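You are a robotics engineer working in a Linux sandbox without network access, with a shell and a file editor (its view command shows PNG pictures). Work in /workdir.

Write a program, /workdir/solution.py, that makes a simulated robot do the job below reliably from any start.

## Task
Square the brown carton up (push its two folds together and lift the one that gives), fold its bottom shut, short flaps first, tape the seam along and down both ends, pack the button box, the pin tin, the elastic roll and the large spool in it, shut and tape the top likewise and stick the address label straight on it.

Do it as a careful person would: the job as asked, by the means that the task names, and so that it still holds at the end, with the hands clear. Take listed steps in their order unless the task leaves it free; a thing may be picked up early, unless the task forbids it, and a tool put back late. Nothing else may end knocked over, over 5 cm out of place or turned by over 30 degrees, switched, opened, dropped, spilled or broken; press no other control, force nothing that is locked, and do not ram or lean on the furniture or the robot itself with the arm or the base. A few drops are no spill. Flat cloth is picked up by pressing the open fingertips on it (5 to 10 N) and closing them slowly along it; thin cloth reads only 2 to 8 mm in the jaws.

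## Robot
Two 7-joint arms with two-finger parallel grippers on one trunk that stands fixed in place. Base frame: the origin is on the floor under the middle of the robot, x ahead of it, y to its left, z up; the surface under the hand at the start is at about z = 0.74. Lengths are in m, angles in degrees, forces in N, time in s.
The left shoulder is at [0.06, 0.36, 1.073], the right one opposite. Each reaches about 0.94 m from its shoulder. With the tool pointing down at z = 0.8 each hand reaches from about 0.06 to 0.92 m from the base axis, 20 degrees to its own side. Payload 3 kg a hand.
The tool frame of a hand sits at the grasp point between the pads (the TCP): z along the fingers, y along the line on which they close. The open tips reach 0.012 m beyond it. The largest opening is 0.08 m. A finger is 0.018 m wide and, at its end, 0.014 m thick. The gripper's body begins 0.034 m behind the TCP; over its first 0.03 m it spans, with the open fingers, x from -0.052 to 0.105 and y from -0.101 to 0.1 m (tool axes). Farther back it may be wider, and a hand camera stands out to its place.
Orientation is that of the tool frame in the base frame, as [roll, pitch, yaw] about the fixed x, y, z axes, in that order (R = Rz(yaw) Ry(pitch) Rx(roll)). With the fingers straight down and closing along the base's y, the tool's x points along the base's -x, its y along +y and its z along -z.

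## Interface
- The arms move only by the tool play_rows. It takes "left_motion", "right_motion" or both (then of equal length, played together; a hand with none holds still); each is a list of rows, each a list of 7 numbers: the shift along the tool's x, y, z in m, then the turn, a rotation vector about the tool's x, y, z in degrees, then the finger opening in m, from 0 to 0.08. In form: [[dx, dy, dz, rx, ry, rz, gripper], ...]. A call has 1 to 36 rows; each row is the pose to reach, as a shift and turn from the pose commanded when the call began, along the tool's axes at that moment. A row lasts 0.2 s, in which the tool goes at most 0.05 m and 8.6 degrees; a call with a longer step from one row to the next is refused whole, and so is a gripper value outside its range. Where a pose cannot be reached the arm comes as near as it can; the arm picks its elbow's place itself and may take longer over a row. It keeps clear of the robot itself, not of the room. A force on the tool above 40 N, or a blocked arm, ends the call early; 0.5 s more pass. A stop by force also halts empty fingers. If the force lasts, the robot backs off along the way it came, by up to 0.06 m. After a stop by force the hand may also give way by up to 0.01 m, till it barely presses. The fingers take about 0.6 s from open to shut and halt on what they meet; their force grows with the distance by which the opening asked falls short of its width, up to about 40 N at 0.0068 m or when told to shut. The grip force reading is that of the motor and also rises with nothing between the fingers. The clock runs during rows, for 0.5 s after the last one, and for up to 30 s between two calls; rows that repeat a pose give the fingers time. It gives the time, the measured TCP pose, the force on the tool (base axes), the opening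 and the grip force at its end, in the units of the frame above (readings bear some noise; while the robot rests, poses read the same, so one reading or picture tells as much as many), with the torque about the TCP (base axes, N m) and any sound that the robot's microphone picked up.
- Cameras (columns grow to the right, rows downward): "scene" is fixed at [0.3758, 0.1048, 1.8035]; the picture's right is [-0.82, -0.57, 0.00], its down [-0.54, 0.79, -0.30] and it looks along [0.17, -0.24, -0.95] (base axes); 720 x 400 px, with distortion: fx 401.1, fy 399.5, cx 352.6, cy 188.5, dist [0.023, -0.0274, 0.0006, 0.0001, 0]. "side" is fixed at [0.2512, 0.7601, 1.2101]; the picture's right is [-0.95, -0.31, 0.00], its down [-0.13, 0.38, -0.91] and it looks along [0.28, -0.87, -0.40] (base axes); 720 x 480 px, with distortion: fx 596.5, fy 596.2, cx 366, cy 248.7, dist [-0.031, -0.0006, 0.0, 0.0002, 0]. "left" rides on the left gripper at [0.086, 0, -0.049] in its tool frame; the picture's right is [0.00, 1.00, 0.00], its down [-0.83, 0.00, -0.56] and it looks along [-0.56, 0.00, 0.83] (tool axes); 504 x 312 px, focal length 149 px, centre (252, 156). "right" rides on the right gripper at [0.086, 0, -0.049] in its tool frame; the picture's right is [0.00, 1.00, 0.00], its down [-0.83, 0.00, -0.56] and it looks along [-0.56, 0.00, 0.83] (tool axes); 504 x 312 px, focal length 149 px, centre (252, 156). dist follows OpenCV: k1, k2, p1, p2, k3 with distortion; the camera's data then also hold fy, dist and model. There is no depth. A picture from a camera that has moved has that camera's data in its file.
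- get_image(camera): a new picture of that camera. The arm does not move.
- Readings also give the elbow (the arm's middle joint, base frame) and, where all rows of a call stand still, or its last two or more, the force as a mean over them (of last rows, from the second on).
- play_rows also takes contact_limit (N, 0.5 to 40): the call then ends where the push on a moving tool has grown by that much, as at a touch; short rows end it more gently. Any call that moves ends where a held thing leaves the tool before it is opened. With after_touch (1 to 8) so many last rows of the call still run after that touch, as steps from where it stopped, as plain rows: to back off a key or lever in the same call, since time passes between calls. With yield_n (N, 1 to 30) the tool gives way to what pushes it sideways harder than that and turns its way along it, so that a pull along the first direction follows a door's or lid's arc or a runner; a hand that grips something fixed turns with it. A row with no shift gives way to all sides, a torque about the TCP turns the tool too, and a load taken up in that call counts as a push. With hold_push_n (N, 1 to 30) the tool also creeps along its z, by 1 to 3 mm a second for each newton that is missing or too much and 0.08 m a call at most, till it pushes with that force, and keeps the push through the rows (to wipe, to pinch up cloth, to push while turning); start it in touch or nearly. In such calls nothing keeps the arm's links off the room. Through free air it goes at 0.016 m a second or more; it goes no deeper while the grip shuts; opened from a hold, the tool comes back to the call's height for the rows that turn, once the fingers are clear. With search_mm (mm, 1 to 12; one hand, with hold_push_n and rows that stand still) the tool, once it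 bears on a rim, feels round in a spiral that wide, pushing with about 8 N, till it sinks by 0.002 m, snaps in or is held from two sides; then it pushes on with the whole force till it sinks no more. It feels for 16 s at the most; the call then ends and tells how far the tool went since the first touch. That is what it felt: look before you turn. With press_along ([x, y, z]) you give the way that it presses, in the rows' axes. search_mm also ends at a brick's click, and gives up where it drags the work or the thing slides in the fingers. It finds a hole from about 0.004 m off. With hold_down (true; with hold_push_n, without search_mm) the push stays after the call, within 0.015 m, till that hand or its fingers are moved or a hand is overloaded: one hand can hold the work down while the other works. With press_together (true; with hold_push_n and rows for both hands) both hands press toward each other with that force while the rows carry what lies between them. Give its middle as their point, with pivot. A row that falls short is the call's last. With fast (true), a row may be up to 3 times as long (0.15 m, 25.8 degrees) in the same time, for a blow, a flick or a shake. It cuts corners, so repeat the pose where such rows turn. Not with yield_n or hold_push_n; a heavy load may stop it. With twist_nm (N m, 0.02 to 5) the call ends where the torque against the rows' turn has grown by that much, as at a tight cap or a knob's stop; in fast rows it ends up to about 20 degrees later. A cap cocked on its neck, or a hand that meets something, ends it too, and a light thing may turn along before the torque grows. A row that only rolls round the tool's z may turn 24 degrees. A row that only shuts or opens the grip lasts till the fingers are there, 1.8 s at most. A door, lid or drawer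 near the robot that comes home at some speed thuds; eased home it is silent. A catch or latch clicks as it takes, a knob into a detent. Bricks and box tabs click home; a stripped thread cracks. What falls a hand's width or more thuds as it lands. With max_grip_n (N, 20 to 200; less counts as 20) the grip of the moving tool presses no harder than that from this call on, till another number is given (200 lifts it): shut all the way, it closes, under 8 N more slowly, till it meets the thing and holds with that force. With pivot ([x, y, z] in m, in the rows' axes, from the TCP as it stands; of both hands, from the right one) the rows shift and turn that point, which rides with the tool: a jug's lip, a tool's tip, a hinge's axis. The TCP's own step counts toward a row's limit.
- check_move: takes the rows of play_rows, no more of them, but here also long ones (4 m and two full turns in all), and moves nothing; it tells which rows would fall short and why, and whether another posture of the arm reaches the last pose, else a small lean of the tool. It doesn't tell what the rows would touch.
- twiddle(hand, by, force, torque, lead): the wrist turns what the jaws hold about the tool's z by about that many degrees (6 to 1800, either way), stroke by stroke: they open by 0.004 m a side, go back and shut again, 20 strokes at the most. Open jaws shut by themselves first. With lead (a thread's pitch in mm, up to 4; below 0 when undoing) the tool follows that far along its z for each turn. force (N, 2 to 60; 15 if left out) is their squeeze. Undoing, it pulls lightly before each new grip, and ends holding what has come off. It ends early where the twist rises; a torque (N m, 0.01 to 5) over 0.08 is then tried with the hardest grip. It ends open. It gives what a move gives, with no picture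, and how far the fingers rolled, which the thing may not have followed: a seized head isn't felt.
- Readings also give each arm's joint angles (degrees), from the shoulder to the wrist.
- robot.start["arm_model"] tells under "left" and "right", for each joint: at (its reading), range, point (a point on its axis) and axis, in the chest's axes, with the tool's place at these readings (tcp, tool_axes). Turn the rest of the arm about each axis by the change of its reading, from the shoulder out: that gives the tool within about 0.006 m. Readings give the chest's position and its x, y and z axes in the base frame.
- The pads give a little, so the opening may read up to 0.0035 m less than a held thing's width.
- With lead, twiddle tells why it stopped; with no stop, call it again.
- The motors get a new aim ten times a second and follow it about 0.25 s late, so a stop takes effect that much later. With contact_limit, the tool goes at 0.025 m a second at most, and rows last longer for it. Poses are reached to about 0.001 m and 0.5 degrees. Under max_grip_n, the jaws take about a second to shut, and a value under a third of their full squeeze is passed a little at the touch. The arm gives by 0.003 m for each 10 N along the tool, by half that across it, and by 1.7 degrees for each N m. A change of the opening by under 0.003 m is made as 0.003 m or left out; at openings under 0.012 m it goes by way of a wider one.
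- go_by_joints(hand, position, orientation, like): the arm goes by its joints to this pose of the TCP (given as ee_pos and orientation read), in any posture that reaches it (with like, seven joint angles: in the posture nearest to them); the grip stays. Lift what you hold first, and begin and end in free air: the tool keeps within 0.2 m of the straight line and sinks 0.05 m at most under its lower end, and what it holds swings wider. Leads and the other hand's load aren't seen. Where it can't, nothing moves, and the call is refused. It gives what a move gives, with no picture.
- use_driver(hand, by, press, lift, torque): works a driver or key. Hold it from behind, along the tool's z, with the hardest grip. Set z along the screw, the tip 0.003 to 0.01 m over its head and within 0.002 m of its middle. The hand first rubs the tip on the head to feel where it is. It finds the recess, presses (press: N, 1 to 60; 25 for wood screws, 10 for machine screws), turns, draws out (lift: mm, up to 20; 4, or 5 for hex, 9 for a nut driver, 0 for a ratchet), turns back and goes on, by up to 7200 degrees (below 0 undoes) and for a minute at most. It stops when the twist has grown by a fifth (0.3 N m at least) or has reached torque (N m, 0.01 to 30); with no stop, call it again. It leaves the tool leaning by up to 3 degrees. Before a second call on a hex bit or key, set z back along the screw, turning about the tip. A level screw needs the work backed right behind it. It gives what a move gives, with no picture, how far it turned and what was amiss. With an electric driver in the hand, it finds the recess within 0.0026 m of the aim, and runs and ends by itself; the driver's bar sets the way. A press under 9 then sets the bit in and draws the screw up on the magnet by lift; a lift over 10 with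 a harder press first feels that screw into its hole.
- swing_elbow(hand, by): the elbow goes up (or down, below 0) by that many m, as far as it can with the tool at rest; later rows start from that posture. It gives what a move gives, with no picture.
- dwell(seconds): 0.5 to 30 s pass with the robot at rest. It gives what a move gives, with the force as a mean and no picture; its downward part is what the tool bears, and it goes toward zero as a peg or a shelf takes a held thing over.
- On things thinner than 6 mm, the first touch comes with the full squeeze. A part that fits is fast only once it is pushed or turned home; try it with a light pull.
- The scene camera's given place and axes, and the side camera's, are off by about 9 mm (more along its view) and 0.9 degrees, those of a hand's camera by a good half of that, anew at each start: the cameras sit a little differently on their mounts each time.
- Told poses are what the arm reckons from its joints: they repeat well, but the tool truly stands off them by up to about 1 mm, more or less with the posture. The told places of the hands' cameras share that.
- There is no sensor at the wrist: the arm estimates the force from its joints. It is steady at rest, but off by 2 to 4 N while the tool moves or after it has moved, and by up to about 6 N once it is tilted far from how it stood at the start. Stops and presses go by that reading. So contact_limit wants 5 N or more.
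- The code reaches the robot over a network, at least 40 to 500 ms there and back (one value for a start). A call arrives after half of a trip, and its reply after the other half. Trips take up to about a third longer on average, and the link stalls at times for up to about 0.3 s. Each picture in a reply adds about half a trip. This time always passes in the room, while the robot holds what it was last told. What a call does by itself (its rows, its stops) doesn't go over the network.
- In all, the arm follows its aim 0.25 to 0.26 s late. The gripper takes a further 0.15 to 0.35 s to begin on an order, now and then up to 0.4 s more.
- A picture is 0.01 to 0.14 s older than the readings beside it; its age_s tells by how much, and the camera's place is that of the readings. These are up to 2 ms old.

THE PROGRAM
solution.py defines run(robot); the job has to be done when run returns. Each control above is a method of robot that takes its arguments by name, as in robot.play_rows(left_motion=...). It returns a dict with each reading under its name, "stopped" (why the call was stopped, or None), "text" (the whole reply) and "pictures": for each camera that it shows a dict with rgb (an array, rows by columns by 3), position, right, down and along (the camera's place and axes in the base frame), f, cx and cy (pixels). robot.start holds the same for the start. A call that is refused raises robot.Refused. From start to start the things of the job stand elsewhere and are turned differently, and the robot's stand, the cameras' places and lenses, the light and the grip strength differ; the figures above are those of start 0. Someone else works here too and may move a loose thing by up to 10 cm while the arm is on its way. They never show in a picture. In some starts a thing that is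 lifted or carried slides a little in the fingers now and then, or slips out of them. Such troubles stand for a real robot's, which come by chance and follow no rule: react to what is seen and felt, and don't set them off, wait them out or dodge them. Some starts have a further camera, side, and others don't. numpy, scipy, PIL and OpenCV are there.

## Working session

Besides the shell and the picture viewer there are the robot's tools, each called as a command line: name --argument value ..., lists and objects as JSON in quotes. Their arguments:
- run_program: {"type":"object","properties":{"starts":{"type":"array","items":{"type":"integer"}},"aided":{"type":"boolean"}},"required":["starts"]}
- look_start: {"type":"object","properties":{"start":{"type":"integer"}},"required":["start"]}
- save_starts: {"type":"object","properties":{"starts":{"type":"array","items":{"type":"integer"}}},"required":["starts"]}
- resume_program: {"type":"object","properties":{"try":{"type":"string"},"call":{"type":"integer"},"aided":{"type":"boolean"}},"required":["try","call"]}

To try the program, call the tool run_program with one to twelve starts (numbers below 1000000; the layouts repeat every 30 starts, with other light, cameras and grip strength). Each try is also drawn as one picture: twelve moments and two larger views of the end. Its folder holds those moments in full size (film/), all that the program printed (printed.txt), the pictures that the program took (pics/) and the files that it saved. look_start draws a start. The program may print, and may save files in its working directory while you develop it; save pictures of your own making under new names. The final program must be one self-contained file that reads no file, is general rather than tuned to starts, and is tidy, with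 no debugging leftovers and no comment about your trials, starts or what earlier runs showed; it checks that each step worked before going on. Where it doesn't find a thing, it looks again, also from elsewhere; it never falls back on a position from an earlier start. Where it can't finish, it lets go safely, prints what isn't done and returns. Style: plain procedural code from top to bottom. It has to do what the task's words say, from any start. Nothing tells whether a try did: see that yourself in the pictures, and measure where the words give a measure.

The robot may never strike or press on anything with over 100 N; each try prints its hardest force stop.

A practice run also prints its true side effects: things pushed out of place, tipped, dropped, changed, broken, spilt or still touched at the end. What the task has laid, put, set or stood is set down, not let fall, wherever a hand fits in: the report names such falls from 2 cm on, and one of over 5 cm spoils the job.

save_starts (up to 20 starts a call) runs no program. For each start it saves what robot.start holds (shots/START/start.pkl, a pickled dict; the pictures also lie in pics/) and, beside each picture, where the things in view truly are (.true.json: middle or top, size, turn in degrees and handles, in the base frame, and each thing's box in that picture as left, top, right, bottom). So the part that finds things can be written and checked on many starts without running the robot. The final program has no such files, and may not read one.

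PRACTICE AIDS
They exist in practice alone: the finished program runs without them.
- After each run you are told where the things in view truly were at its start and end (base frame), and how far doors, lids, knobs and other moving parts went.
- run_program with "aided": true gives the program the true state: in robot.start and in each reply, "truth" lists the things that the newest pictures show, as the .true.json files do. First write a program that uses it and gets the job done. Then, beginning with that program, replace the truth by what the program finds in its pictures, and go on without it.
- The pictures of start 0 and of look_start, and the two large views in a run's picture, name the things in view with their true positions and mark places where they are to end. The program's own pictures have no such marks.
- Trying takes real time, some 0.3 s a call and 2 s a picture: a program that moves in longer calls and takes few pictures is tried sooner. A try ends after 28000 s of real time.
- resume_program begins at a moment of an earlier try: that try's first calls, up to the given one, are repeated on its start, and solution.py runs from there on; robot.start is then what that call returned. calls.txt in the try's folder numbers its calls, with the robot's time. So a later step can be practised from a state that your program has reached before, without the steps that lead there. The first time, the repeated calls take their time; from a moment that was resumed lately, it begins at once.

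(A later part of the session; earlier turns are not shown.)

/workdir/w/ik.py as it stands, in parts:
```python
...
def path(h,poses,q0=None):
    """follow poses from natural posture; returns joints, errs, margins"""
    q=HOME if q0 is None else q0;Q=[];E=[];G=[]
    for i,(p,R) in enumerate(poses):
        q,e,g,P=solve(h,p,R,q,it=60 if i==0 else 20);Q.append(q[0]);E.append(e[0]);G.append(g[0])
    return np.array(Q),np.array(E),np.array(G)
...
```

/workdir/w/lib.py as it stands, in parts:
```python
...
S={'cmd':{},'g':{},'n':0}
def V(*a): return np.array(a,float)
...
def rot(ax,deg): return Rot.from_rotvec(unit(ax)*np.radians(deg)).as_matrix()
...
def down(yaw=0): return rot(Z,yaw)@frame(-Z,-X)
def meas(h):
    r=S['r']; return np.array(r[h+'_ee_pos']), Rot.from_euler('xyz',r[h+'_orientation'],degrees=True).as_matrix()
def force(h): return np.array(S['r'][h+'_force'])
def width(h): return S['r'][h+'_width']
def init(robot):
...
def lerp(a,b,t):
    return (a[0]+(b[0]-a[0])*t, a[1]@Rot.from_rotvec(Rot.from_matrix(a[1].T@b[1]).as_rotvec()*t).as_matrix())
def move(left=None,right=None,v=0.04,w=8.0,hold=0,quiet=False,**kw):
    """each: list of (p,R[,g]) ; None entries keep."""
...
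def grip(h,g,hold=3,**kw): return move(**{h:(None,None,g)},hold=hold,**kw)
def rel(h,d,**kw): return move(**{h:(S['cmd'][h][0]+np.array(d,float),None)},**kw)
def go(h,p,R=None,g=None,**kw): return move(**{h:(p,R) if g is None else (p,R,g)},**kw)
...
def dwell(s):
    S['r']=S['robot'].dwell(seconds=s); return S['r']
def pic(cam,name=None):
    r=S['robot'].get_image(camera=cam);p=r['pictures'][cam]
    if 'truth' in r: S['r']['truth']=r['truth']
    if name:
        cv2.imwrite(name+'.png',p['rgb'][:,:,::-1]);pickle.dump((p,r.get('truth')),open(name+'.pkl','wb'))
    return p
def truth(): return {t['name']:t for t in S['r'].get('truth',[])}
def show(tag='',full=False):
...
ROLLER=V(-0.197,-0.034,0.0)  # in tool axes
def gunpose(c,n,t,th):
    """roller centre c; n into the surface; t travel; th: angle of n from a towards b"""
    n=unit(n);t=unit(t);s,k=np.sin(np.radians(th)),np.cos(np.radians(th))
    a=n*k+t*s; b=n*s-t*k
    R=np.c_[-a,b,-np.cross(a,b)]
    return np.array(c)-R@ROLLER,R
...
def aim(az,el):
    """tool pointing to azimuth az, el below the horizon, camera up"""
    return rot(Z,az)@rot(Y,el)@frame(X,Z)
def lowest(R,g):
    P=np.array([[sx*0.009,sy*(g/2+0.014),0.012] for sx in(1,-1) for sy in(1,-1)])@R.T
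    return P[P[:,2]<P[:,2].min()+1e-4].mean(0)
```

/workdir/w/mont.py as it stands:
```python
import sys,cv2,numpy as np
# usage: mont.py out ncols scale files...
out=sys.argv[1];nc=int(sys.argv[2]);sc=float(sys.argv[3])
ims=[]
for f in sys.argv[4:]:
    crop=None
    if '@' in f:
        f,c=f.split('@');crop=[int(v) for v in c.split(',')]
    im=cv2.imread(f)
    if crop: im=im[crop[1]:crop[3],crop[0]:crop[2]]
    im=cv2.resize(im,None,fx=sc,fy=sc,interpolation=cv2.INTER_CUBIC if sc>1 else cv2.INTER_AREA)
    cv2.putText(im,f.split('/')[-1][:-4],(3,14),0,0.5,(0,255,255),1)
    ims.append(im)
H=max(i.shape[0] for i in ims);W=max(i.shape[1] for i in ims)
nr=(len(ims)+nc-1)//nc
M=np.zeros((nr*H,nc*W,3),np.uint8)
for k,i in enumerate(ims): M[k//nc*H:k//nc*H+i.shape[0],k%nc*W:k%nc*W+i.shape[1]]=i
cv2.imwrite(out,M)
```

View /workdir/w/a.png

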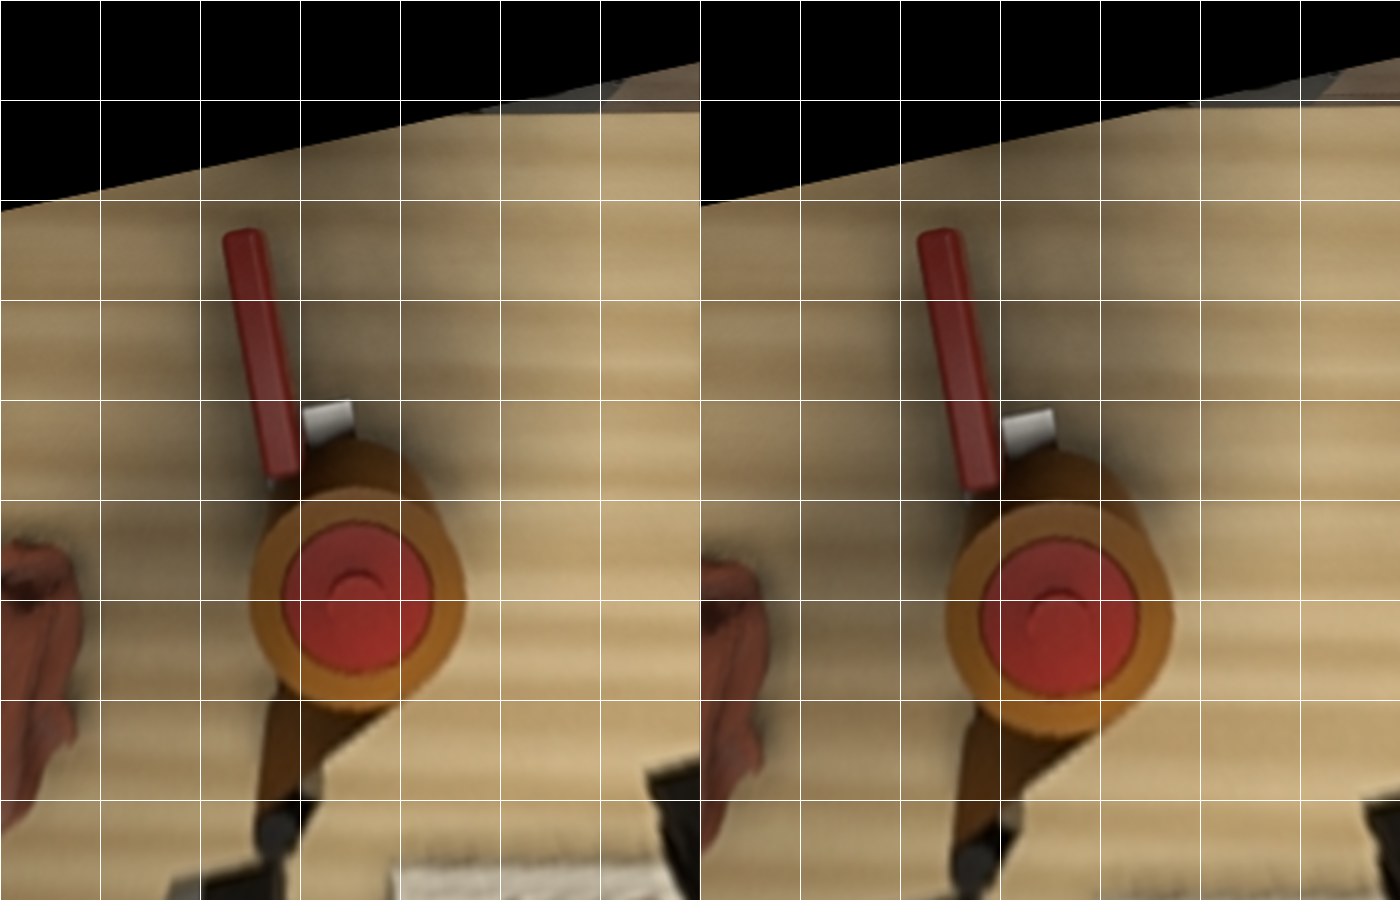

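```bash
cd /workdir; cat > solution.py <<'E'
import sys;sys.path.insert(0,'/workdir/w')
from lib import *
def run(robot):
    init(robot);S['showgun']=True
    c=V(0.589,-0.171,0.914);u=rot(Z,4)@X
    h=V(0.565,-0.543,0.769)
    go('right',h+0.1*Z,down(8.7),0.05,quiet=True)
    go('right',h,v=0.03,quiet=True)
    grip('right',0.0)
    go('right',h+0.03*Z,v=0.01,quiet=True);go('right',h+0.3*Z,v=0.03);pic('right');show()
    p,R=gunpose(c+0.08*u+0.04*Z,-Z,-u,-10)
    go('right',p-0.2*Y+0.03*Z,R,v=0.03,w=5);pic('side');show()
    go('right',p,R,v=0.03);pic('side','s1');pic('left','l1');show()
    dwell(1);print(force('right'))
    r=go('right',p-0.04*Z,v=0.004,contact_limit=6);pic('side','s2');pic('left','l2');show()
E
```

```text
(no output)
```

resume_program --try "039_start0" --call 134 --aided true

```text
start 0: the program ran to its end; ended at 302 s after 15 calls; force stops 0; side effects: np carton back bottom is still touched; np carton front bottom is still touched; picture: runs/040_start0/film.png
truly, at the start (base frame, m): brown carton middle [0.58, -0.15, 0.742], turned -90.0 degrees; button box middle [0.453, 0.183, 0.76], turned -11.0 degrees; brown carton inside top [0.535, -0.15, 0.813], turned -90.0 degrees; pin tin middle [0.554, 0.158, 0.758], turned -19.0 degrees; elastic roll middle [0.474, 0.268, 0.76], turned -14.0 degrees; large spool middle [0.575, 0.244, 0.776], turned -14.0 degrees; address label middle [0.719, 0.07, 0.815], turned -90.0 degrees; notions board middle [0.514, 0.213, 0.744], turned -14.0 degrees; grey cardigan middle [0.745, 0.309, 0.768], its own corners (two of the hem, then the upper outer ends) [[0.753, 0.383, 0.743], [0.815, 0.23, 0.743], [0.744, 0.255, 0.745], [0.688, 0.311, 0.742]], the middle of its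 top edge [0.802, 0.337, 0.742], 16% lying open; brown carton back top flap middle [0.666, -0.29, 0.751], turned to 0.0 degrees (shut 90.0, open 0.0); brown carton back wall middle [0.58, -0.29, 0.751], turned to 178.0 degrees (shut 90.0, open 0.0); brown carton back bottom flap middle [0.494, -0.29, 0.751], turned to 0.0 degrees (shut 90.0, open 0.0); label feeder middle [0.745, 0.07, 0.777], turned -90.0 degrees; brown carton front top flap middle [0.666, -0.15, 0.742], turned to 0.0 degrees (shut 90.0, open 0.0); brown carton left top flap middle [0.662, -0.12, 0.748], turned to 0.0 degrees (shut 90.0, open 0.0); brown carton left wall middle [0.58, -0.12, 0.748], turned to 2.0 degrees (shut 90.0, open 0.0)
truly, at the end (base frame, m): brown carton middle [0.584, -0.099, 0.861], turned -176.0 degrees; button box middle [0.453, 0.183, 0.76], turned -11.0 degrees; brown carton inside top [0.589, -0.171, 0.906], turned -176.0 degrees; pin tin middle [0.554, 0.158, 0.758], turned -19.0 degrees; elastic roll middle [0.474, 0.268, 0.76], turned -14.0 degrees; large spool middle [0.575, 0.244, 0.776], turned -14.0 degrees; address label middle [0.719, 0.071, 0.815], turned -90.0 degrees; brown carton right bottom flap middle [0.523, -0.176, 0.909], turned to 89.5 degrees (shut 90.0, open 0.0); brown carton right wall middle [0.487, -0.178, 0.861], turned to 89.6 degrees (shut 90.0, open 0.0); brown carton front bottom flap middle [0.587, -0.135, 0.914], turned to 86.2 degrees (shut 90.0, open 0.0); brown carton back bottom flap middle [0.591, -0.207, 0.914], turned to 87.0 degrees (shut 90.0, open 0.0); brown carton back wall middle [0.593, -0.243, 0.861], turned to 90.4 degrees (shut 90.0, open 0.0); brown carton left bottom flap middle [0.655, -0.167, 0.909], turned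 to 89.4 degrees (shut 90.0, open 0.0); brown carton right top flap middle [0.487, -0.178, 0.779], turned to -0.0 degrees (shut 90.0, open 0.0); brown carton front top flap middle [0.584, -0.1, 0.775], turned to 0.5 degrees (shut 90.0, open 0.0); brown carton left wall middle [0.69, -0.165, 0.861], turned to 89.6 degrees (shut 90.0, open 0.0)
truly, parts that move: brown carton back top flap turns from 90 (shut) to 0 (open) degrees: 0 at the start, 0 to 0.5 on the way, 0.5 at the end; brown carton back wall turns from 90 (shut) to 0 (open) degrees: 178 at the start, 90.4 to 178 on the way, 90.4 at the end; brown carton back bottom flap turns from 90 (shut) to 0 (open) degrees: 0 at the start, 0 to 90 on the way, 87 at the end; brown carton front top flap turns from 90 (shut) to 0 (open) degrees: 0 at the start, 0 to 0.6 on the way, 0.5 at the end; brown carton left top flap turns from 90 (shut) to 0 (open) degrees: 0 at the start, 0 to 0 on the way, 0 at the end; brown carton left wall turns from 90 (shut) to 0 (open) degrees: 2 at the start, 2 to 89.6 on the way, 89.6 at the end; brown carton front bottom flap turns from 90 (shut) to 0 (open) degrees: 52.2 at the start, 52.2 to 90 on the way, 86.2 at the end; brown carton left bottom flap turns from 90 (shut) to 0 (open) degrees: 87.2 at the start, 87.2 to 89.7 on the way, 89.4 at the end
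restored state of t= 281.3 now 281.4
t=286.0 R p=[ 0.5646 -0.5434  0.7692] err=0.6mm/0.2 F=[0.2 0.3 2. ] w=0.0218 j=[ -3  32 -14 128  20  23 -43]
t=289.6 R p=[ 0.5639 -0.5432  1.0689] err=1.1mm/0.1 F=[-0.6 -0.1 -4.5] w=0.0218 j=[  2  -2 -22 121  -1  61 -28]
TRUTH  C [0.584, -0.099, 0.861] yaw -176.0 tilt 90 Bb=90 Bf=90 Bl=90 Br=90 Tf=0 Tr=-0 Wb=90 Wr=90 gun [0.61, -0.518, 1.068] yaw 9.0 tilt 0 h [0.52, -0.55, 1.069]
t=294.9 R p=[ 0.6507 -0.3929  1.168 ] err=36.2mm/17.9 F=[-1.1  1.5  3.3] w=0.0 j=[ -9  30 -20  82  70 124  37]
   !! heard: thud | stopped in row 21 (right hand): the held thing left the tool; the commanded pose is now the measured one
TRUTH  C [0.584, -0.099, 0.861] yaw -176.0 tilt 90 Bb=87 Bf=86 Bl=90 Br=90 Tf=0 Tr=-0 Wb=90 Wl=90 Wr=90
t=297.3 R p=[ 0.668  -0.1658  1.1535] err=0.5mm/0.3 F=[-0.3  0.   4. ] w=0.0 j=[  6  20  -9 104  89  97  47]
TRUTH  C [0.584, -0.099, 0.861] yaw -176.0 tilt 90 Bb=87 Bf=86 Bl=89 Br=90 Tf=0 Tr=-0 Wb=90 Wl=90 Wr=90
[-1.   0.6  4. ]
t=301.9 R p=[ 0.6678 -0.1655  1.113 ] err=1.0mm/0.2 F=[1.1 1.1 4.6] w=0.0 j=[  5  23  -8 105  89  97  43]
TRUTH  C [0.584, -0.099, 0.861] yaw -176.0 tilt 90 Bb=87 Bf=86 Bl=89 Br=90 Tf=0 Tr=-0 Wb=90 Wl=90 Wr=90
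```

```bash
cd /workdir; ls runs/040_start0/film runs/040_start0/pics; tail -16 runs/040_start0/calls.txt; python w/mont.py w/a.png 3 0.65 $(ls runs/040_start0/film/* | head -12)
```

```text
runs/040_start0/film:
00_272s.png
01_272s.png
02_286s.png
03_286s.png
04_286s.png
05_286s.png
06_302s.png
07_302s.png
08_302s.png
09_302s.png
10_302s.png
11_302s.png

runs/040_start0/pics:
182_right.json
182_right.png
189_right.json
189_right.png
191_side.json
191_side.png
193_side.json
193_side.png
194_left.json
194_left.png
198_side.json
198_side.png
199_left.json
199_left.png
134 281.4 s get_image
135 282.7 s play_rows
136 284.2 s play_rows
137 286.0 s play_rows
138 287.2 s play_rows
139 289.6 s play_rows
140 289.8 s get_image
141 294.9 s play_rows
142 295.0 s get_image
143 297.3 s play_rows
144 297.4 s get_image
145 297.6 s get_image
146 299.3 s dwell
147 301.9 s play_rows
148 302.0 s get_image
149 302.2 s get_image
```

View /workdir/w/a.png

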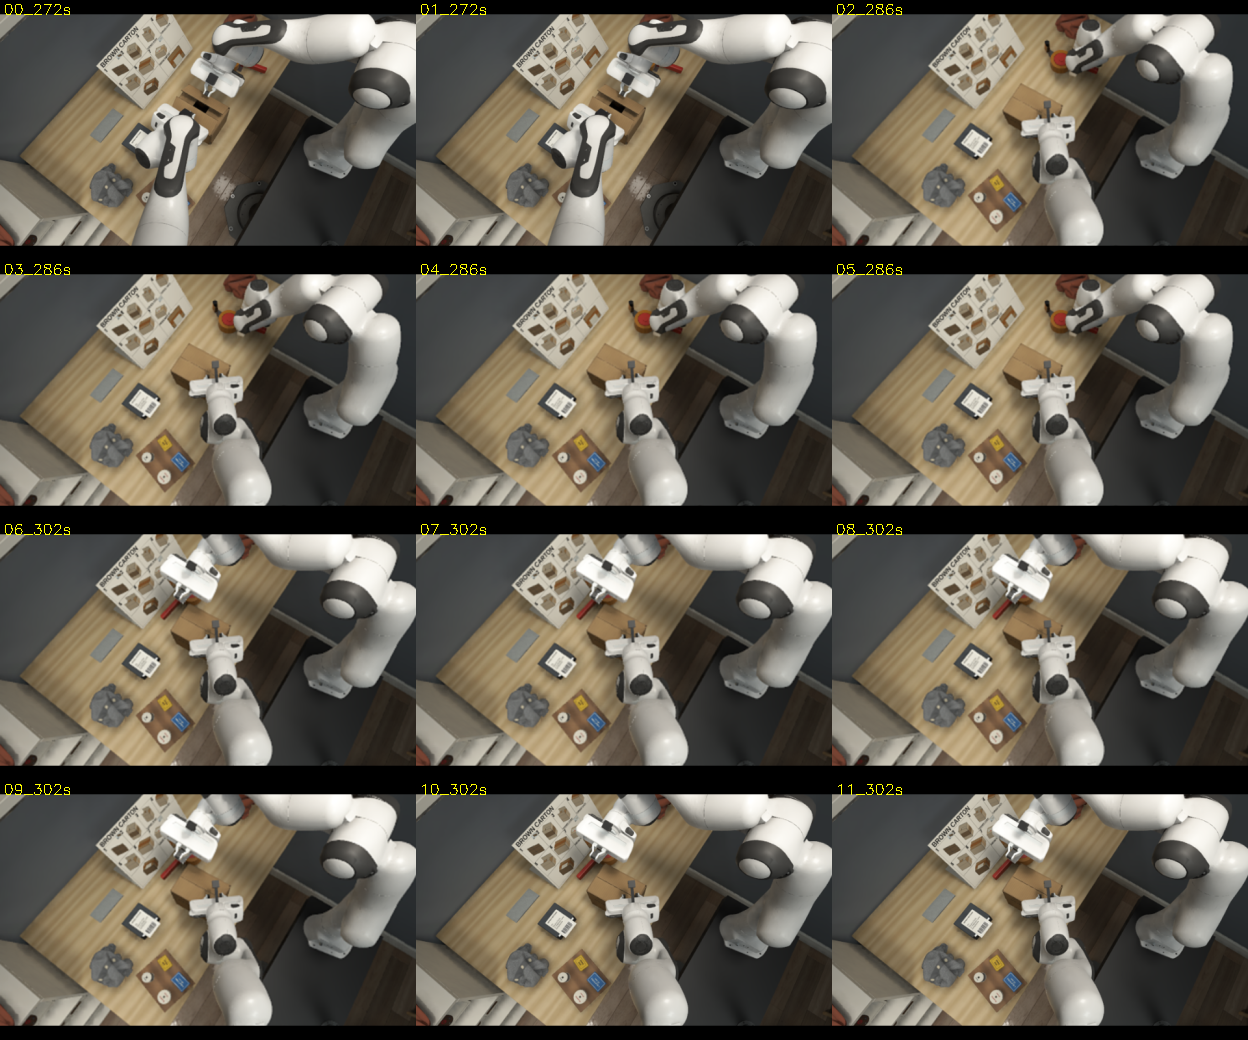

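```bash
cd /workdir; cat >> w/lib.py <<'E'
def inhand(tag=''):
    pic('right');T=truth().get('red tape gun');p,R=meas('right')
    if T is None: print(tag,'no gun in truth, w',width('right'));return
    print(tag,'centre',R.T@(V(*T['centre'])-p),'handle',R.T@(V(*T['handles'][0])-p),'w',width('right'),S['r']['right_finger_force'],'tq',R.T@V(*S['r']['right_ft_torque']))
E
cat > solution.py <<'E'
import sys;sys.path.insert(0,'/workdir/w')
from lib import *
def run(robot):
    init(robot);S['showgun']=True
    c=V(0.589,-0.171,0.914);u=rot(Z,4)@X
    p,R=gunpose(c+0.08*u+0.04*Z,-Z,-u,-10)
    A=S['cmd']['right'];B=(p-0.2*Y+0.03*Z,R)
    inhand();dwell(10);inhand()
    for k in range(1,11):
        r=go('right',*lerp(A,B,k/10),v=0.03,w=5,quiet=True);inhand(k)
        if r['stopped']: break
E
```

```text
(no output)
```

resume_program --try "040_start0" --call 140 --aided true

```text
start 0: the program ran to its end; ended at 315 s after 23 calls; force stops 0; side effects: np carton back bottom is still touched; np carton front bottom is still touched; np gun is still touched; picture: runs/041_start0/film.png
truly, at the start (base frame, m): brown carton middle [0.58, -0.15, 0.742], turned -90.0 degrees; button box middle [0.453, 0.183, 0.76], turned -11.0 degrees; brown carton inside top [0.535, -0.15, 0.813], turned -90.0 degrees; pin tin middle [0.554, 0.158, 0.758], turned -19.0 degrees; elastic roll middle [0.474, 0.268, 0.76], turned -14.0 degrees; large spool middle [0.575, 0.244, 0.776], turned -14.0 degrees; address label middle [0.719, 0.07, 0.815], turned -90.0 degrees; notions board middle [0.514, 0.213, 0.744], turned -14.0 degrees; grey cardigan middle [0.745, 0.309, 0.768], its own corners (two of the hem, then the upper outer ends) [[0.753, 0.383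, 0.743], [0.815, 0.23, 0.743], [0.744, 0.255, 0.745], [0.688, 0.311, 0.742]], the middle of its top edge [0.802, 0.337, 0.742], 16% lying open; brown carton back top flap middle [0.666, -0.29, 0.751], turned to 0.0 degrees (shut 90.0, open 0.0); brown carton back wall middle [0.58, -0.29, 0.751], turned to 178.0 degrees (shut 90.0, open 0.0); brown carton back bottom flap middle [0.494, -0.29, 0.751], turned to 0.0 degrees (shut 90.0, open 0.0); label feeder middle [0.745, 0.07, 0.777], turned -90.0 degrees; brown carton front top flap middle [0.666, -0.15, 0.742], turned to 0.0 degrees (shut 90.0, open 0.0); brown carton left top flap middle [0.662, -0.12, 0.748], turned to 0.0 degrees (shut 90.0, open 0.0); brown carton left wall middle [0.58, -0.12, 0.748], turned to 2.0 degrees (shut 90.0, open 0.0)
truly, at the end (base frame, m): brown carton middle [0.584, -0.099, 0.861], turned -176.0 degrees; button box middle [0.453, 0.183, 0.76], turned -11.0 degrees; brown carton inside top [0.589, -0.171, 0.906], turned -176.0 degrees; pin tin middle [0.554, 0.158, 0.758], turned -19.0 degrees; elastic roll middle [0.474, 0.268, 0.76], turned -14.0 degrees; large spool middle [0.575, 0.244, 0.776], turned -14.0 degrees; address label middle [0.719, 0.071, 0.815], turned -90.0 degrees; brown carton right bottom flap middle [0.523, -0.176, 0.908], turned to 89.7 degrees (shut 90.0, open 0.0); brown carton right wall middle [0.487, -0.178, 0.861], turned to 89.6 degrees (shut 90.0, open 0.0); red tape gun middle [0.692, -0.364, 1.14], turned 5.0 degrees; brown carton front bottom flap middle [0.587, -0.135, 0.912], turned to 90.0 degrees (shut 90.0, open 0.0); brown carton back bottom flap middle [0.591, -0.207, 0.912], turned to 90.0 degrees (shut 90.0, open 0.0); brown carton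 back wall middle [0.593, -0.243, 0.861], turned to 90.4 degrees (shut 90.0, open 0.0); brown carton left bottom flap middle [0.655, -0.167, 0.908], turned to 89.7 degrees (shut 90.0, open 0.0); brown carton right top flap middle [0.487, -0.178, 0.779], turned to -0.0 degrees (shut 90.0, open 0.0); brown carton front top flap middle [0.584, -0.1, 0.775], turned to 0.5 degrees (shut 90.0, open 0.0)
truly, parts that move: brown carton back top flap turns from 90 (shut) to 0 (open) degrees: 0 at the start, 0 to 0.5 on the way, 0.5 at the end; brown carton back wall turns from 90 (shut) to 0 (open) degrees: 178 at the start, 90.4 to 178 on the way, 90.4 at the end; brown carton back bottom flap turns from 90 (shut) to 0 (open) degrees: 0 at the start, 0 to 90 on the way, 90 at the end; brown carton front top flap turns from 90 (shut) to 0 (open) degrees: 0 at the start, 0 to 0.6 on the way, 0.5 at the end; brown carton left top flap turns from 90 (shut) to 0 (open) degrees: 0 at the start, 0 to 0 on the way, 0 at the end; brown carton left wall turns from 90 (shut) to 0 (open) degrees: 2 at the start, 2 to 89.6 on the way, 89.6 at the end; brown carton front bottom flap turns from 90 (shut) to 0 (open) degrees: 52.2 at the start, 52.2 to 90 on the way, 90 at the end; brown carton left bottom flap turns from 90 (shut) to 0 (open) degrees: 87.2 at the start, 87.2 to 89.7 on the way, 89.7 at the end
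restored state of t= 289.6 now 289.8
 centre [-0.0493  0.0178  0.0008] handle [ 0.0445 -0.0001 -0.0002] w 0.0218 40.2 tq [-0.0103  0.3931 -0.03  ]
 centre [-0.0493  0.0178  0.0007] handle [ 0.0445 -0.0001 -0.0003] w 0.0218 39.6 tq [-0.0315  0.3999 -0.03  ]
1 centre [-0.0493  0.0173  0.0001] handle [ 0.0448  0.0003 -0.0003] w 0.0218 40.6 tq [0.0281 0.3176 0.2077]
2 centre [-0.0489  0.018   0.0005] handle [ 0.045   0.0002 -0.0004] w 0.0218 40.5 tq [-0.0623  0.4547  0.1326]
3 centre [-0.049   0.0178 -0.0001] handle [ 0.0448  0.0006 -0.0002] w 0.0218 39.5 tq [0.0707 0.4903 0.2153]
4 centre [-0.0489  0.0169  0.0008] handle [ 0.0449 -0.0004 -0.0003] w 0.0218 40.2 tq [0.1295 0.319  0.2132]
5 centre [-0.0492  0.0173  0.0001] handle [0.0442 0.0004 0.0002] w 0.0218 40.2 tq [0.2369 0.1414 0.1687]
6 centre [-0.0488  0.0173  0.0009] handle [0.0445 0.0004 0.0003] w 0.0218 39.8 tq [0.2136 0.2887 0.2744]
7 centre [-0.0491  0.0169  0.0006] handle [ 0.0444 -0.0006  0.    ] w 0.0218 39.8 tq [0.2175 0.0683 0.4764]
8 centre [-0.0492  0.0164  0.0005] handle [ 0.0444 -0.0003  0.    ] w 0.0218 39.4 tq [0.3565 0.0129 0.3832]
9 centre [-0.0494  0.0171  0.0002] handle [ 0.0439 -0.0002  0.0003] w 0.0218 40.1 tq [ 0.0585 -0.205   0.2244]
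10 centre [-0.0487  0.0169  0.001 ] handle [0.0448 0.0002 0.0003] w 0.0218 40.0 tq [-0.1423 -0.2162  0.4361]
```

```bash
cd /workdir; tail -1 runs/041_start0/calls.txt; cat > solution.py <<'E'
import sys;sys.path.insert(0,'/workdir/w')
from lib import *
import lib
def run(robot):
    init(robot);S['showgun']=True;lib.ROLLER[0]=-0.192
    c=V(0.589,-0.171,0.914);u=rot(Z,4)@X
    p,R=gunpose(c+0.085*u+0.04*Z,-Z,-u,-10)
    go('right',p,R,v=0.015);pic('side','s1');pic('left','l1');show()
    dwell(1);print(force('right'))
    r=go('right',p-0.04*Z,v=0.004,contact_limit=6);pic('left','l2');show()
    go('right',*gunpose(c+0.085*u+0.008*Z,-Z,-u,-10),v=0.002,hold=2)
    for k in (0.06,0.035):
        go('right',*gunpose(c+k*u+0.008*Z,-Z,-u,-10),v=0.006,hold=2);pic('left','l3_%d'%(k*1000));show()
    pic('side','s3')
    go('right',*gunpose(c+k*u+0.03*Z,-Z,-u,-10),v=0.006,hold=2);pic('left','l4');pic('side','s4');show()
    print(list(truth()))
E
```

```text
163 315.0 s get_image
```

resume_program --try "041_start0" --call 163 --aided true

```text
start 0: the program ran to its end; ended at 332 s after 15 calls; force stops 0; side effects: np carton back bottom is still touched; np carton front bottom is still touched; np gun is still touched; picture: runs/042_start0/film.png
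truly, at the start (base frame, m): brown carton middle [0.58, -0.15, 0.742], turned -90.0 degrees; button box middle [0.453, 0.183, 0.76], turned -11.0 degrees; brown carton inside top [0.535, -0.15, 0.813], turned -90.0 degrees; pin tin middle [0.554, 0.158, 0.758], turned -19.0 degrees; elastic roll middle [0.474, 0.268, 0.76], turned -14.0 degrees; large spool middle [0.575, 0.244, 0.776], turned -14.0 degrees; address label middle [0.719, 0.07, 0.815], turned -90.0 degrees; notions board middle [0.514, 0.213, 0.744], turned -14.0 degrees; grey cardigan middle [0.745, 0.309, 0.768], its own corners (two of the hem, then the upper outer ends) [[0.753, 0.383, 0.743], [0.815, 0.23, 0.743], [0.744, 0.255, 0.745], [0.688, 0.311, 0.742]], the middle of its top edge [0.802, 0.337, 0.742], 16% lying open; brown carton back top flap middle [0.666, -0.29, 0.751], turned to 0.0 degrees (shut 90.0, open 0.0); brown carton back wall middle [0.58, -0.29, 0.751], turned to 178.0 degrees (shut 90.0, open 0.0); brown carton back bottom flap middle [0.494, -0.29, 0.751], turned to 0.0 degrees (shut 90.0, open 0.0); label feeder middle [0.745, 0.07, 0.777], turned -90.0 degrees; brown carton front top flap middle [0.666, -0.15, 0.742], turned to 0.0 degrees (shut 90.0, open 0.0); brown carton left top flap middle [0.662, -0.12, 0.748], turned to 0.0 degrees (shut 90.0, open 0.0); brown carton left wall middle [0.58, -0.12, 0.748], turned to 2.0 degrees (shut 90.0, open 0.0)
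truly, at the end (base frame, m): brown carton middle [0.584, -0.099, 0.861], turned -176.0 degrees; button box middle [0.453, 0.183, 0.76], turned -11.0 degrees; brown carton inside top [0.589, -0.17, 0.906], turned -176.0 degrees; pin tin middle [0.554, 0.158, 0.758], turned -19.0 degrees; elastic roll middle [0.474, 0.268, 0.76], turned -14.0 degrees; large spool middle [0.575, 0.244, 0.776], turned -14.0 degrees; address label middle [0.719, 0.071, 0.815], turned -90.0 degrees; brown carton right bottom flap middle [0.523, -0.175, 0.908], turned to 89.9 degrees (shut 90.0, open 0.0); brown carton right wall middle [0.487, -0.177, 0.861], turned to 89.6 degrees (shut 90.0, open 0.0); red tape gun middle [0.649, -0.165, 1.093], turned 6.0 degrees; brown carton front bottom flap middle [0.587, -0.134, 0.912], turned to 90.2 degrees (shut 90.0, open 0.0); brown carton back bottom flap middle [0.59, -0.207, 0.912], turned to 90.2 degrees (shut 90.0, open 0.0); brown carton back wall middle [0.593, -0.242, 0.861], turned to 90.4 degrees (shut 90.0, open 0.0); brown carton left bottom flap middle [0.655, -0.166, 0.908], turned to 89.9 degrees (shut 90.0, open 0.0); brown carton right top flap middle [0.487, -0.177, 0.779], turned to -0.0 degrees (shut 90.0, open 0.0); brown carton front top flap middle [0.584, -0.099, 0.775], turned to 1.0 degrees (shut 90.0, open 0.0)
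truly, parts that move: brown carton back top flap turns from 90 (shut) to 0 (open) degrees: 0 at the start, 0 to 0 on the way, 0 at the end; brown carton back wall turns from 90 (shut) to 0 (open) degrees: 178 at the start, 90.4 to 178 on the way, 90.4 at the end; brown carton back bottom flap turns from 90 (shut) to 0 (open) degrees: 0 at the start, 0 to 90.3 on the way, 90.2 at the end; brown carton front top flap turns from 90 (shut) to 0 (open) degrees: 0 at the start, 0 to 1 on the way, 1 at the end; brown carton left top flap turns from 90 (shut) to 0 (open) degrees: 0 at the start, 0 to 0 on the way, 0 at the end; brown carton left wall turns from 90 (shut) to 0 (open) degrees: 2 at the start, 2 to 2 on the way, 2 at the end; brown carton right bottom flap turns from 90 (shut) to 0 (open) degrees: 89.7 at the start, 89.7 to 89.9 on the way, 89.9 at the end; brown carton right wall turns from 90 (shut) to 0 (open) degrees: 89.6 at the start, 89.6 to 89.6 on the way, 89.6 at the end
restored state of t= 314.9 now 315.0
t=318.5 R p=[ 0.6722 -0.1659  1.1498] err=2.1mm/0.2 F=[ 1.9  1.5 -0.4] w=0.0218 j=[  5  21  -8 103  89  97  46]
TRUTH  C [0.584, -0.099, 0.861] yaw -176.0 tilt 90 Bb=90 Bf=90 Bl=90 Br=90 Tf=0 Tr=-0 Wb=90 Wr=90 gun [0.698, -0.164, 1.105] yaw 6.0 tilt 90 h [0.664, -0.167, 1.194]
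[2.1 2.2 0.1]
t=323.1 R p=[ 0.6727 -0.1662  1.1192] err=10.4mm/0.3 F=[0.8 1.4 4.5] w=0.0218 j=[  7  23 -10 103  89  98  43]
   !! heard: rip | stopped in row 10 (right hand): the force on the tool changed by as much as was asked; the commanded pose now lies on the row's line, as far along as the tool got
TRUTH  C [0.584, -0.099, 0.861] yaw -176.0 tilt 90 Bb=90 Bf=90 Bl=90 Br=90 Tf=1 Tr=-0 Wb=90 Wr=90 gun [0.698, -0.163, 1.074] yaw 6.0 tilt 90 h [0.665, -0.167, 1.163]
t=324.8 R p=[ 0.6731 -0.1648  1.1188] err=2.0mm/0.3 F=[-0.3  1.5  7.9] w=0.0218 j=[  7  23 -10 103  89  98  44]
t=326.8 R p=[ 0.6484 -0.1657  1.1187] err=2.1mm/0.6 F=[1.5 1.5 8.9] w=0.0218 j=[  7  19 -10 109  89  97  41]
   !! heard: rip
TRUTH  C [0.584, -0.099, 0.861] yaw -176.0 tilt 90 Bb=90 Bf=90 Bl=90 Br=90 Tf=1 Tr=-0 Wb=90 Wr=90 gun [0.674, -0.163, 1.074] yaw 6.0 tilt 90 h [0.64, -0.166, 1.163]
t=329.0 R p=[ 0.6241 -0.1676  1.1188] err=2.0mm/0.5 F=[2.4 0.7 7.2] w=0.0218 j=[  7  16 -10 114  88  97  40]
   !! heard: rip
TRUTH  C [0.584, -0.099, 0.861] yaw -176.0 tilt 90 Bb=90 Bf=90 Bl=90 Br=90 Tf=1 Tr=-0 Wb=90 Wr=90 gun [0.65, -0.165, 1.074] yaw 6.0 tilt 90 h [0.616, -0.168, 1.163]
t=331.2 R p=[ 0.6239 -0.1679  1.138 ] err=1.2mm/0.1 F=[ 0.8  1.8 -1. ] w=0.0218 j=[  7  14 -10 114  88  97  42]
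TRUTH  C [0.584, -0.099, 0.861] yaw -176.0 tilt 90 Bb=90 Bf=90 Bl=90 Br=90 Tf=1 Tr=-0 Wb=90 Wr=90 gun [0.649, -0.165, 1.093] yaw 6.0 tilt 90 h [0.616, -0.168, 1.182]
['brown carton', 'button box', 'brown carton inside', 'pin tin', 'elastic roll', 'large spool', 'address label', 'brown carton right bottom flap', 'brown carton right wall', 'red tape gun', 'brown carton front bottom flap', 'brown carton back bottom flap', 'brown carton back wall', 'brown carton left bottom flap', 'brown carton right top flap', 'brown carton front top flap']
```

```bash
cd /workdir; r=runs/042_start0; python w/mont.py w/a.png 3 2.3 $r/l1.png@160,40,360,220 $r/l2.png@160,40,360,220 $r/l3_60.png@160,40,360,220 $r/l3_35.png@160,40,360,220 $r/l4.png@160,40,360,220 $r/s4.png@260,80,460,260
```

```text
(no output)
```

View /workdir/w/a.png

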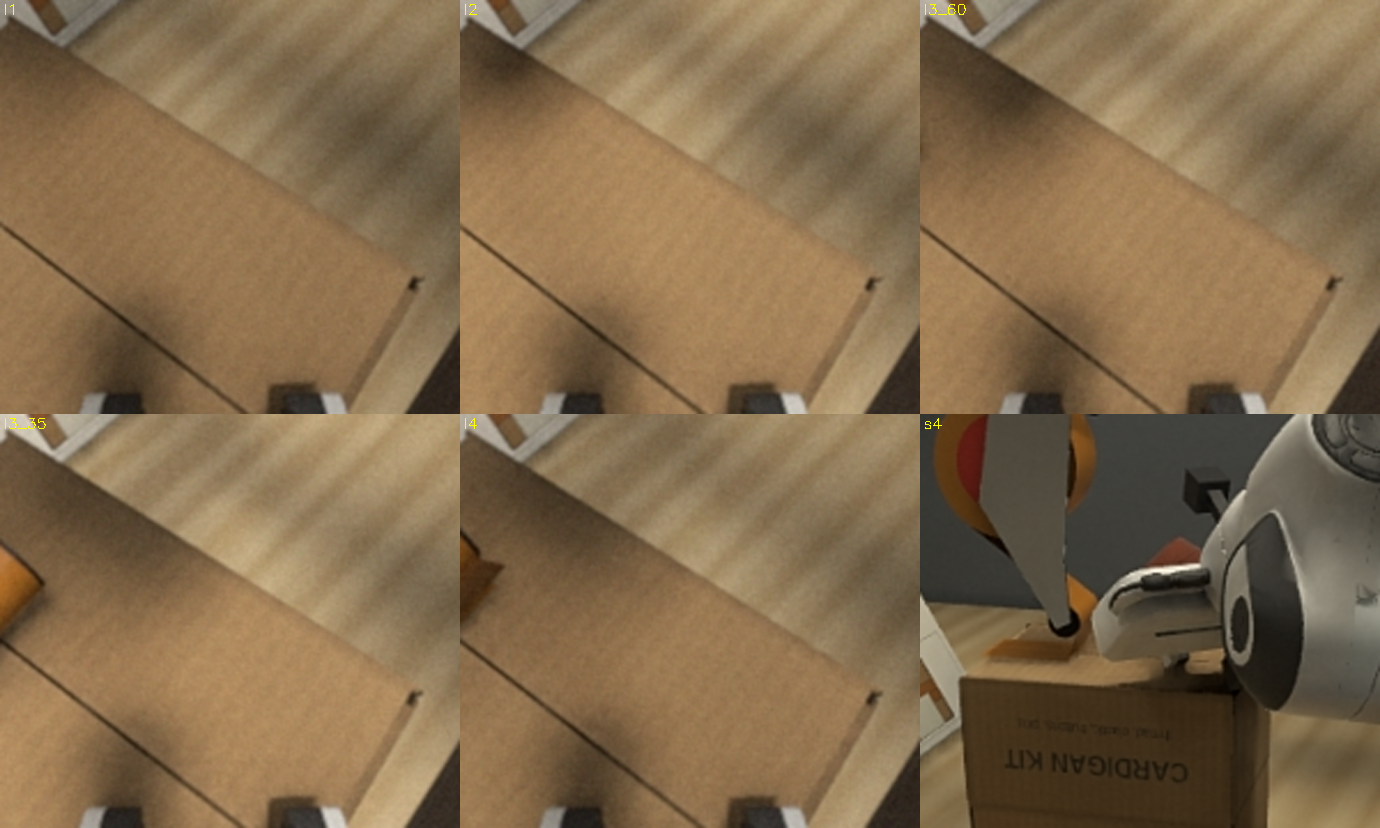

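```bash
cd /workdir; tail -1 runs/042_start0/calls.txt; cat > solution.py <<'E'
import sys;sys.path.insert(0,'/workdir/w')
from lib import *
import lib
def run(robot):
    init(robot);S['showgun']=False;lib.ROLLER[0]=-0.192
    c=V(0.589,-0.171,0.914);u=rot(Z,4)@X;v=np.cross(Z,u)
    go('right',*gunpose(c+0.035*u+0.009*Z,-Z,-u,-10),v=0.006,hold=2)
    RH=aim(-86,50)
    p=c+0.075*u+0.05*v-lowest(RH,0)
    move(left=[(S['cmd']['left'][0]+0.06*Z,None),(c-0.06*u+0.15*v+0.08*Z,None),(p+0.1*v+0.06*Z,RH,0.0),(p+0.02*Z,RH)],quiet=True)
    go('right',*gunpose(c+0.035*u+0.02*Z,-Z,-u,-10),v=0.006,hold=2);show('free')
    go('left',p-0.005*Z,v=0.004,hold=2)
    go('right',*gunpose(c+0.035*u+0.009*Z,-Z,-u,-10),v=0.006,quiet=True)
    go('right',*gunpose(c-0.03*u+0.009*Z,-Z,-u,-30),v=0.008,w=2,hold=2);show()
    go('right',*gunpose(c-0.095*u+0.009*Z,-Z,-u,-55),v=0.008,w=2,hold=2);show()
    e=c-0.1035*u-0.002*Z
    move(right=[gunpose(e+0.0095*(Z*np.cos(np.radians(k))-u*np.sin(np.radians(k))),-Z,-u,-55) for k in (0,22,45,68,90)],v=0.004,hold=2);show();pic('side','s1')
    go('right',*gunpose(e-0.0095*u-0.025*Z,-Z,-u,-55),v=0.005,hold=2);show()
    go('right',*gunpose(e-0.0095*u-0.05*Z,-Z,-u,-55),v=0.005,hold=2);show();pic('side','s2')
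    for th in (45,52,59,66):
        d=max(0.011,0.0247*np.cos(np.radians(111.4-th)))
        go('right',*gunpose(e-(d-0.0015)*u-0.05*Z,u,-Z,th),v=0.008,w=2,hold=2);show(th)
    pic('side','s3')
    rel('right',-0.03*u,v=0.005,hold=2);show();pic('side','s4')
E
```

```text
178 331.5 s get_image
```

resume_program --try "042_start0" --call 178 --aided true

```text
start 0: the program ran to its end; ended at 369 s after 19 calls; force stops 0; side effects: np carton front bottom is still touched; np gun is still touched; picture: runs/043_start0/film.png
truly, at the start (base frame, m): brown carton middle [0.58, -0.15, 0.742], turned -90.0 degrees; button box middle [0.453, 0.183, 0.76], turned -11.0 degrees; brown carton inside top [0.535, -0.15, 0.813], turned -90.0 degrees; pin tin middle [0.554, 0.158, 0.758], turned -19.0 degrees; elastic roll middle [0.474, 0.268, 0.76], turned -14.0 degrees; large spool middle [0.575, 0.244, 0.776], turned -14.0 degrees; address label middle [0.719, 0.07, 0.815], turned -90.0 degrees; notions board middle [0.514, 0.213, 0.744], turned -14.0 degrees; grey cardigan middle [0.745, 0.309, 0.768], its own corners (two of the hem, then the upper outer ends) [[0.753, 0.383, 0.743], [0.815, 0.23, 0.743], [0.744, 0.255, 0.745], [0.688, 0.311, 0.742]], the middle of its top edge [0.802, 0.337, 0.742], 16% lying open; brown carton back top flap middle [0.666, -0.29, 0.751], turned to 0.0 degrees (shut 90.0, open 0.0); brown carton back wall middle [0.58, -0.29, 0.751], turned to 178.0 degrees (shut 90.0, open 0.0); brown carton back bottom flap middle [0.494, -0.29, 0.751], turned to 0.0 degrees (shut 90.0, open 0.0); label feeder middle [0.745, 0.07, 0.777], turned -90.0 degrees; brown carton front top flap middle [0.666, -0.15, 0.742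], turned to 0.0 degrees (shut 90.0, open 0.0); brown carton left top flap middle [0.662, -0.12, 0.748], turned to 0.0 degrees (shut 90.0, open 0.0); brown carton left wall middle [0.58, -0.12, 0.748], turned to 2.0 degrees (shut 90.0, open 0.0)
truly, at the end (base frame, m): brown carton middle [0.639, -0.093, 0.861], turned -173.0 degrees; button box middle [0.453, 0.183, 0.76], turned -11.0 degrees; brown carton inside top [0.648, -0.165, 0.906], turned -173.0 degrees; pin tin middle [0.554, 0.158, 0.758], turned -19.0 degrees; elastic roll middle [0.474, 0.268, 0.76], turned -14.0 degrees; large spool middle [0.575, 0.244, 0.776], turned -14.0 degrees; address label middle [0.719, 0.071, 0.815], turned -90.0 degrees; brown carton front bottom flap middle [0.644, -0.129, 0.912], turned to 90.1 degrees (shut 90.0, open 0.0); brown carton left bottom flap middle [0.713, -0.157, 0.908], turned to 89.9 degrees (shut 90.0, open 0.0); red tape gun middle [0.427, -0.189, 1.014], turned -19.0 degrees; brown carton back bottom flap middle [0.652, -0.201, 0.912], turned to 90.2 degrees (shut 90.0, open 0.0); brown carton right bottom flap middle [0.582, -0.173, 0.908], turned to 89.9 degrees (shut 90.0, open 0.0); brown carton back wall middle [0.656, -0.236, 0.861], turned to 90.4 degrees (shut 90.0, open 0.0); brown carton right wall middle [0.547, -0.177, 0.861], turned to 89.6 degrees (shut 90.0, open 0.0); brown carton front top flap middle [0.639, -0.093, 0.775], turned to -0.7 degrees (shut 90.0, open 0.0); brown carton left top flap middle [0.747, -0.153, 0.779], turned to 2.3 degrees (shut 90.0, open 0.0)
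truly, parts that move: brown carton back top flap turns from 90 (shut) to 0 (open) degrees: 0 at the start, 0 to 0 on the way, 0 at the end; brown carton back wall turns from 90 (shut) to 0 (open) degrees: 178 at the start, 90.4 to 178 on the way, 90.4 at the end; brown carton back bottom flap turns from 90 (shut) to 0 (open) degrees: 0 at the start, 0 to 90.3 on the way, 90.2 at the end; brown carton front top flap turns from 90 (shut) to 0 (open) degrees: 0 at the start, -1.9 to 1.2 on the way, -0.7 at the end; brown carton left top flap turns from 90 (shut) to 0 (open) degrees: 0 at the start, 0 to 2.3 on the way, 2.3 at the end; brown carton left wall turns from 90 (shut) to 0 (open) degrees: 2 at the start, 2 to 89.6 on the way, 89.6 at the end; brown carton right bottom flap turns from 90 (shut) to 0 (open) degrees: 89.7 at the start, 89.7 to 90.1 on the way, 89.9 at the end; brown carton right wall turns from 90 (shut) to 0 (open) degrees: 89.6 at the start, 89.6 to 89.6 on the way, 89.6 at the end
1.8  7.1] w=0.0218 j=[  7  16 -10 114  88  97  40]
t=339.3 R p=[ 0.6248 -0.1725  1.1245] err=6.0mm/1.3 F=[ 0.6 -5.6 -2.9] w=0.0218 j=[  7  14 -10 114  87  96  42]
TRUTH free C [0.584, -0.098, 0.861] yaw -176.0 tilt 90 Bb=90 Bf=90 Bl=90 Br=90 Tf=-0 Tl=2 Wb=90 Wl=90
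t=341.7 L p=[ 0.6619 -0.1137  0.9298] err=6.2mm/1.2 F=[-2.   5.1  6.3] w=0.0 j=[ -21   85   81   89  -67   43 -208]
t=347.1 R p=[ 0.4926 -0.177   1.1063] err=0.7mm/0.2 F=[0.5 2.  5.1] w=0.0218 j=[  6  -3 -10 140  84  95  13]
TRUTH  C [0.584, -0.098, 0.861] yaw -176.0 tilt 90 Bb=90 Bf=90 Bl=90 Br=90 Tf=-0 Tl=2 Wb=90 Wl=90
t=351.8 R p=[ 0.3568 -0.1862  1.0605] err=1.1mm/0.3 F=[1.1 1.7 2.9] w=0.0218 j=[  4 -20 -12 164  79  93 -20]
   !! heard: snap
TRUTH  C [0.584, -0.098, 0.861] yaw -176.0 tilt 90 Bb=90 Bf=90 Bl=90 Br=90 Tf=-0 Tl=2 Wb=90 Wl=90
t=354.2 R p=[ 0.3384 -0.1873  1.0489] err=1.7mm/0.3 F=[ 0.8  1.2 -1.3] w=0.0218 j=[  3 -21 -12 167  78  93 -21]
TRUTH  C [0.585, -0.098, 0.861] yaw -176.0 tilt 90 Bb=90 Bf=90 Bl=90 Br=90 Tf=-0 Tl=2 Wb=90 Wl=90
t=356.4 R p=[ 0.3374 -0.187   1.028 ] err=3.7mm/2.7 F=[-3.9  1.1 13.2] w=0.0224 j=[  4 -16 -12 167  78  93 -28]
TRUTH  C [0.594, -0.096, 0.861] yaw -175.0 tilt 90 Bb=90 Bf=90 Bl=90 Br=90 Tf=-0 Tl=2 Wb=90 Wr=90
t=358.5 R p=[ 0.3377 -0.1873  1.0036] err=4.0mm/3.4 F=[-4.9  1.9 13. ] w=0.0252 j=[  4 -10 -12 166  78  93 -34]
TRUTH  C [0.607, -0.094, 0.861] yaw -173.0 tilt 90 Bb=90 Bf=90 Bl=90 Br=90 Tf=-0 Tl=2 Wb=90 Wr=90
t=360.7 R p=[ 0.3635 -0.1856  1.0255] err=4.1mm/3.6 F=[-6.8  0.8 15.6] w=0.0258 j=[  5 -11 -12 162  79  94 -20]
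TRUTH 45 C [0.618, -0.094, 0.861] yaw -173.0 tilt 90 Bb=90 Bf=90 Bl=90 Br=90 Tf=-0 Tl=2 Wb=90 Wr=90
t=362.5 R p=[ 0.382  -0.1841  1.0395] err=5.6mm/3.6 F=[-6.4  0.3 19.8] w=0.0265 j=[  5 -11 -11 159  80  94 -10]
TRUTH 52 C [0.625, -0.094, 0.861] yaw -173.0 tilt 90 Bb=90 Bf=90 Bl=90 Br=90 Tf=-0 Tl=2 Wb=90 Wr=90
t=364.3 R p=[ 0.4008 -0.1823  1.0499] err=6.3mm/3.8 F=[-5.4  0.7 19.2] w=0.0275 j=[  5 -10 -11 156  81  94  -2]
TRUTH 59 C [0.632, -0.093, 0.861] yaw -173.0 tilt 90 Bb=90 Bf=90 Bl=90 Br=90 Tf=-0 Tl=2 Wb=90 Wr=90
t=366.2 R p=[ 0.4208 -0.1802  1.0595] err=8.9mm/4.0 F=[-12.    1.   26.7] w=0.0289 j=[  5  -8 -11 153  82  94   7]
TRUTH 66 C [0.64, -0.093, 0.861] yaw -173.0 tilt 90 Bb=90 Bf=90 Bl=90 Br=90 Tf=-1 Tl=2 Wb=90 Wr=90
t=368.6 R p=[ 0.3926 -0.1837  1.0507] err=1.2mm/0.3 F=[1.8 2.9 1.3] w=0.0221 j=[  5 -11 -11 158  80  94  10]
TRUTH  C [0.639, -0.093, 0.861] yaw -173.0 tilt 90 Bb=90 Bf=90 Bl=90 Br=90 Tf=-1 Tl=2 Wb=90 Wr=90
```

```bash
cd /workdir; r=runs/043_start0; head -8 $r/printed.txt | cut -c1-260; tail -20 $r/calls.txt | tr '\n' ';'; python w/mont.py w/a.png 2 1.5 $r/s1.png@200,60,660,380 $r/s2.png@200,60,660,380 $r/s3.png@200,60,660,380 $r/s4.png@200,60,660,380
```

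```text
restored state of t= 331.2 now 331.5
t=333.4 R p=[ 0.624  -0.1679  1.1187] err=1.0mm/0.1 F=[-1.   1.8  7.1] w=0.0218 j=[  7  16 -10 114  88  97  40]
t=339.3 R p=[ 0.6248 -0.1725  1.1245] err=6.0mm/1.3 F=[ 0.6 -5.6 -2.9] w=0.0218 j=[  7  14 -10 114  87  96  42]
TRUTH free C [0.584, -0.098, 0.861] yaw -176.0 tilt 90 Bb=90 Bf=90 Bl=90 Br=90 Tf=-0 Tl=2 Wb=90 Wl=90
t=341.7 L p=[ 0.6619 -0.1137  0.9298] err=6.2mm/1.2 F=[-2.   5.1  6.3] w=0.0 j=[ -21   85   81   89  -67   43 -208]
t=347.1 R p=[ 0.4926 -0.177   1.1063] err=0.7mm/0.2 F=[0.5 2.  5.1] w=0.0218 j=[  6  -3 -10 140  84  95  13]
TRUTH  C [0.584, -0.098, 0.861] yaw -176.0 tilt 90 Bb=90 Bf=90 Bl=90 Br=90 Tf=-0 Tl=2 Wb=90 Wl=90
t=351.8 R p=[ 0.3568 -0.1862  1.0605] err=1.1mm/0.3 F=[1.1 1.7 2.9] w=0.0218 j=[  4 -20 -12 164  79  93 -20]
178 331.5 s get_image;179 333.4 s play_rows;180 337.8 s play_rows;181 339.3 s play_rows;182 341.7 s play_rows;183 342.7 s play_rows;184 347.1 s play_rows;185 351.8 s play_rows;186 354.2 s play_rows;187 354.3 s get_image;188 356.4 s play_rows;189 358.5 s play_rows;190 358.6 s get_image;191 360.7 s play_rows;192 362.5 s play_rows;193 364.3 s play_rows;194 366.2 s play_rows;195 366.3 s get_image;196 368.6 s play_rows;197 368.7 s get_image;
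```

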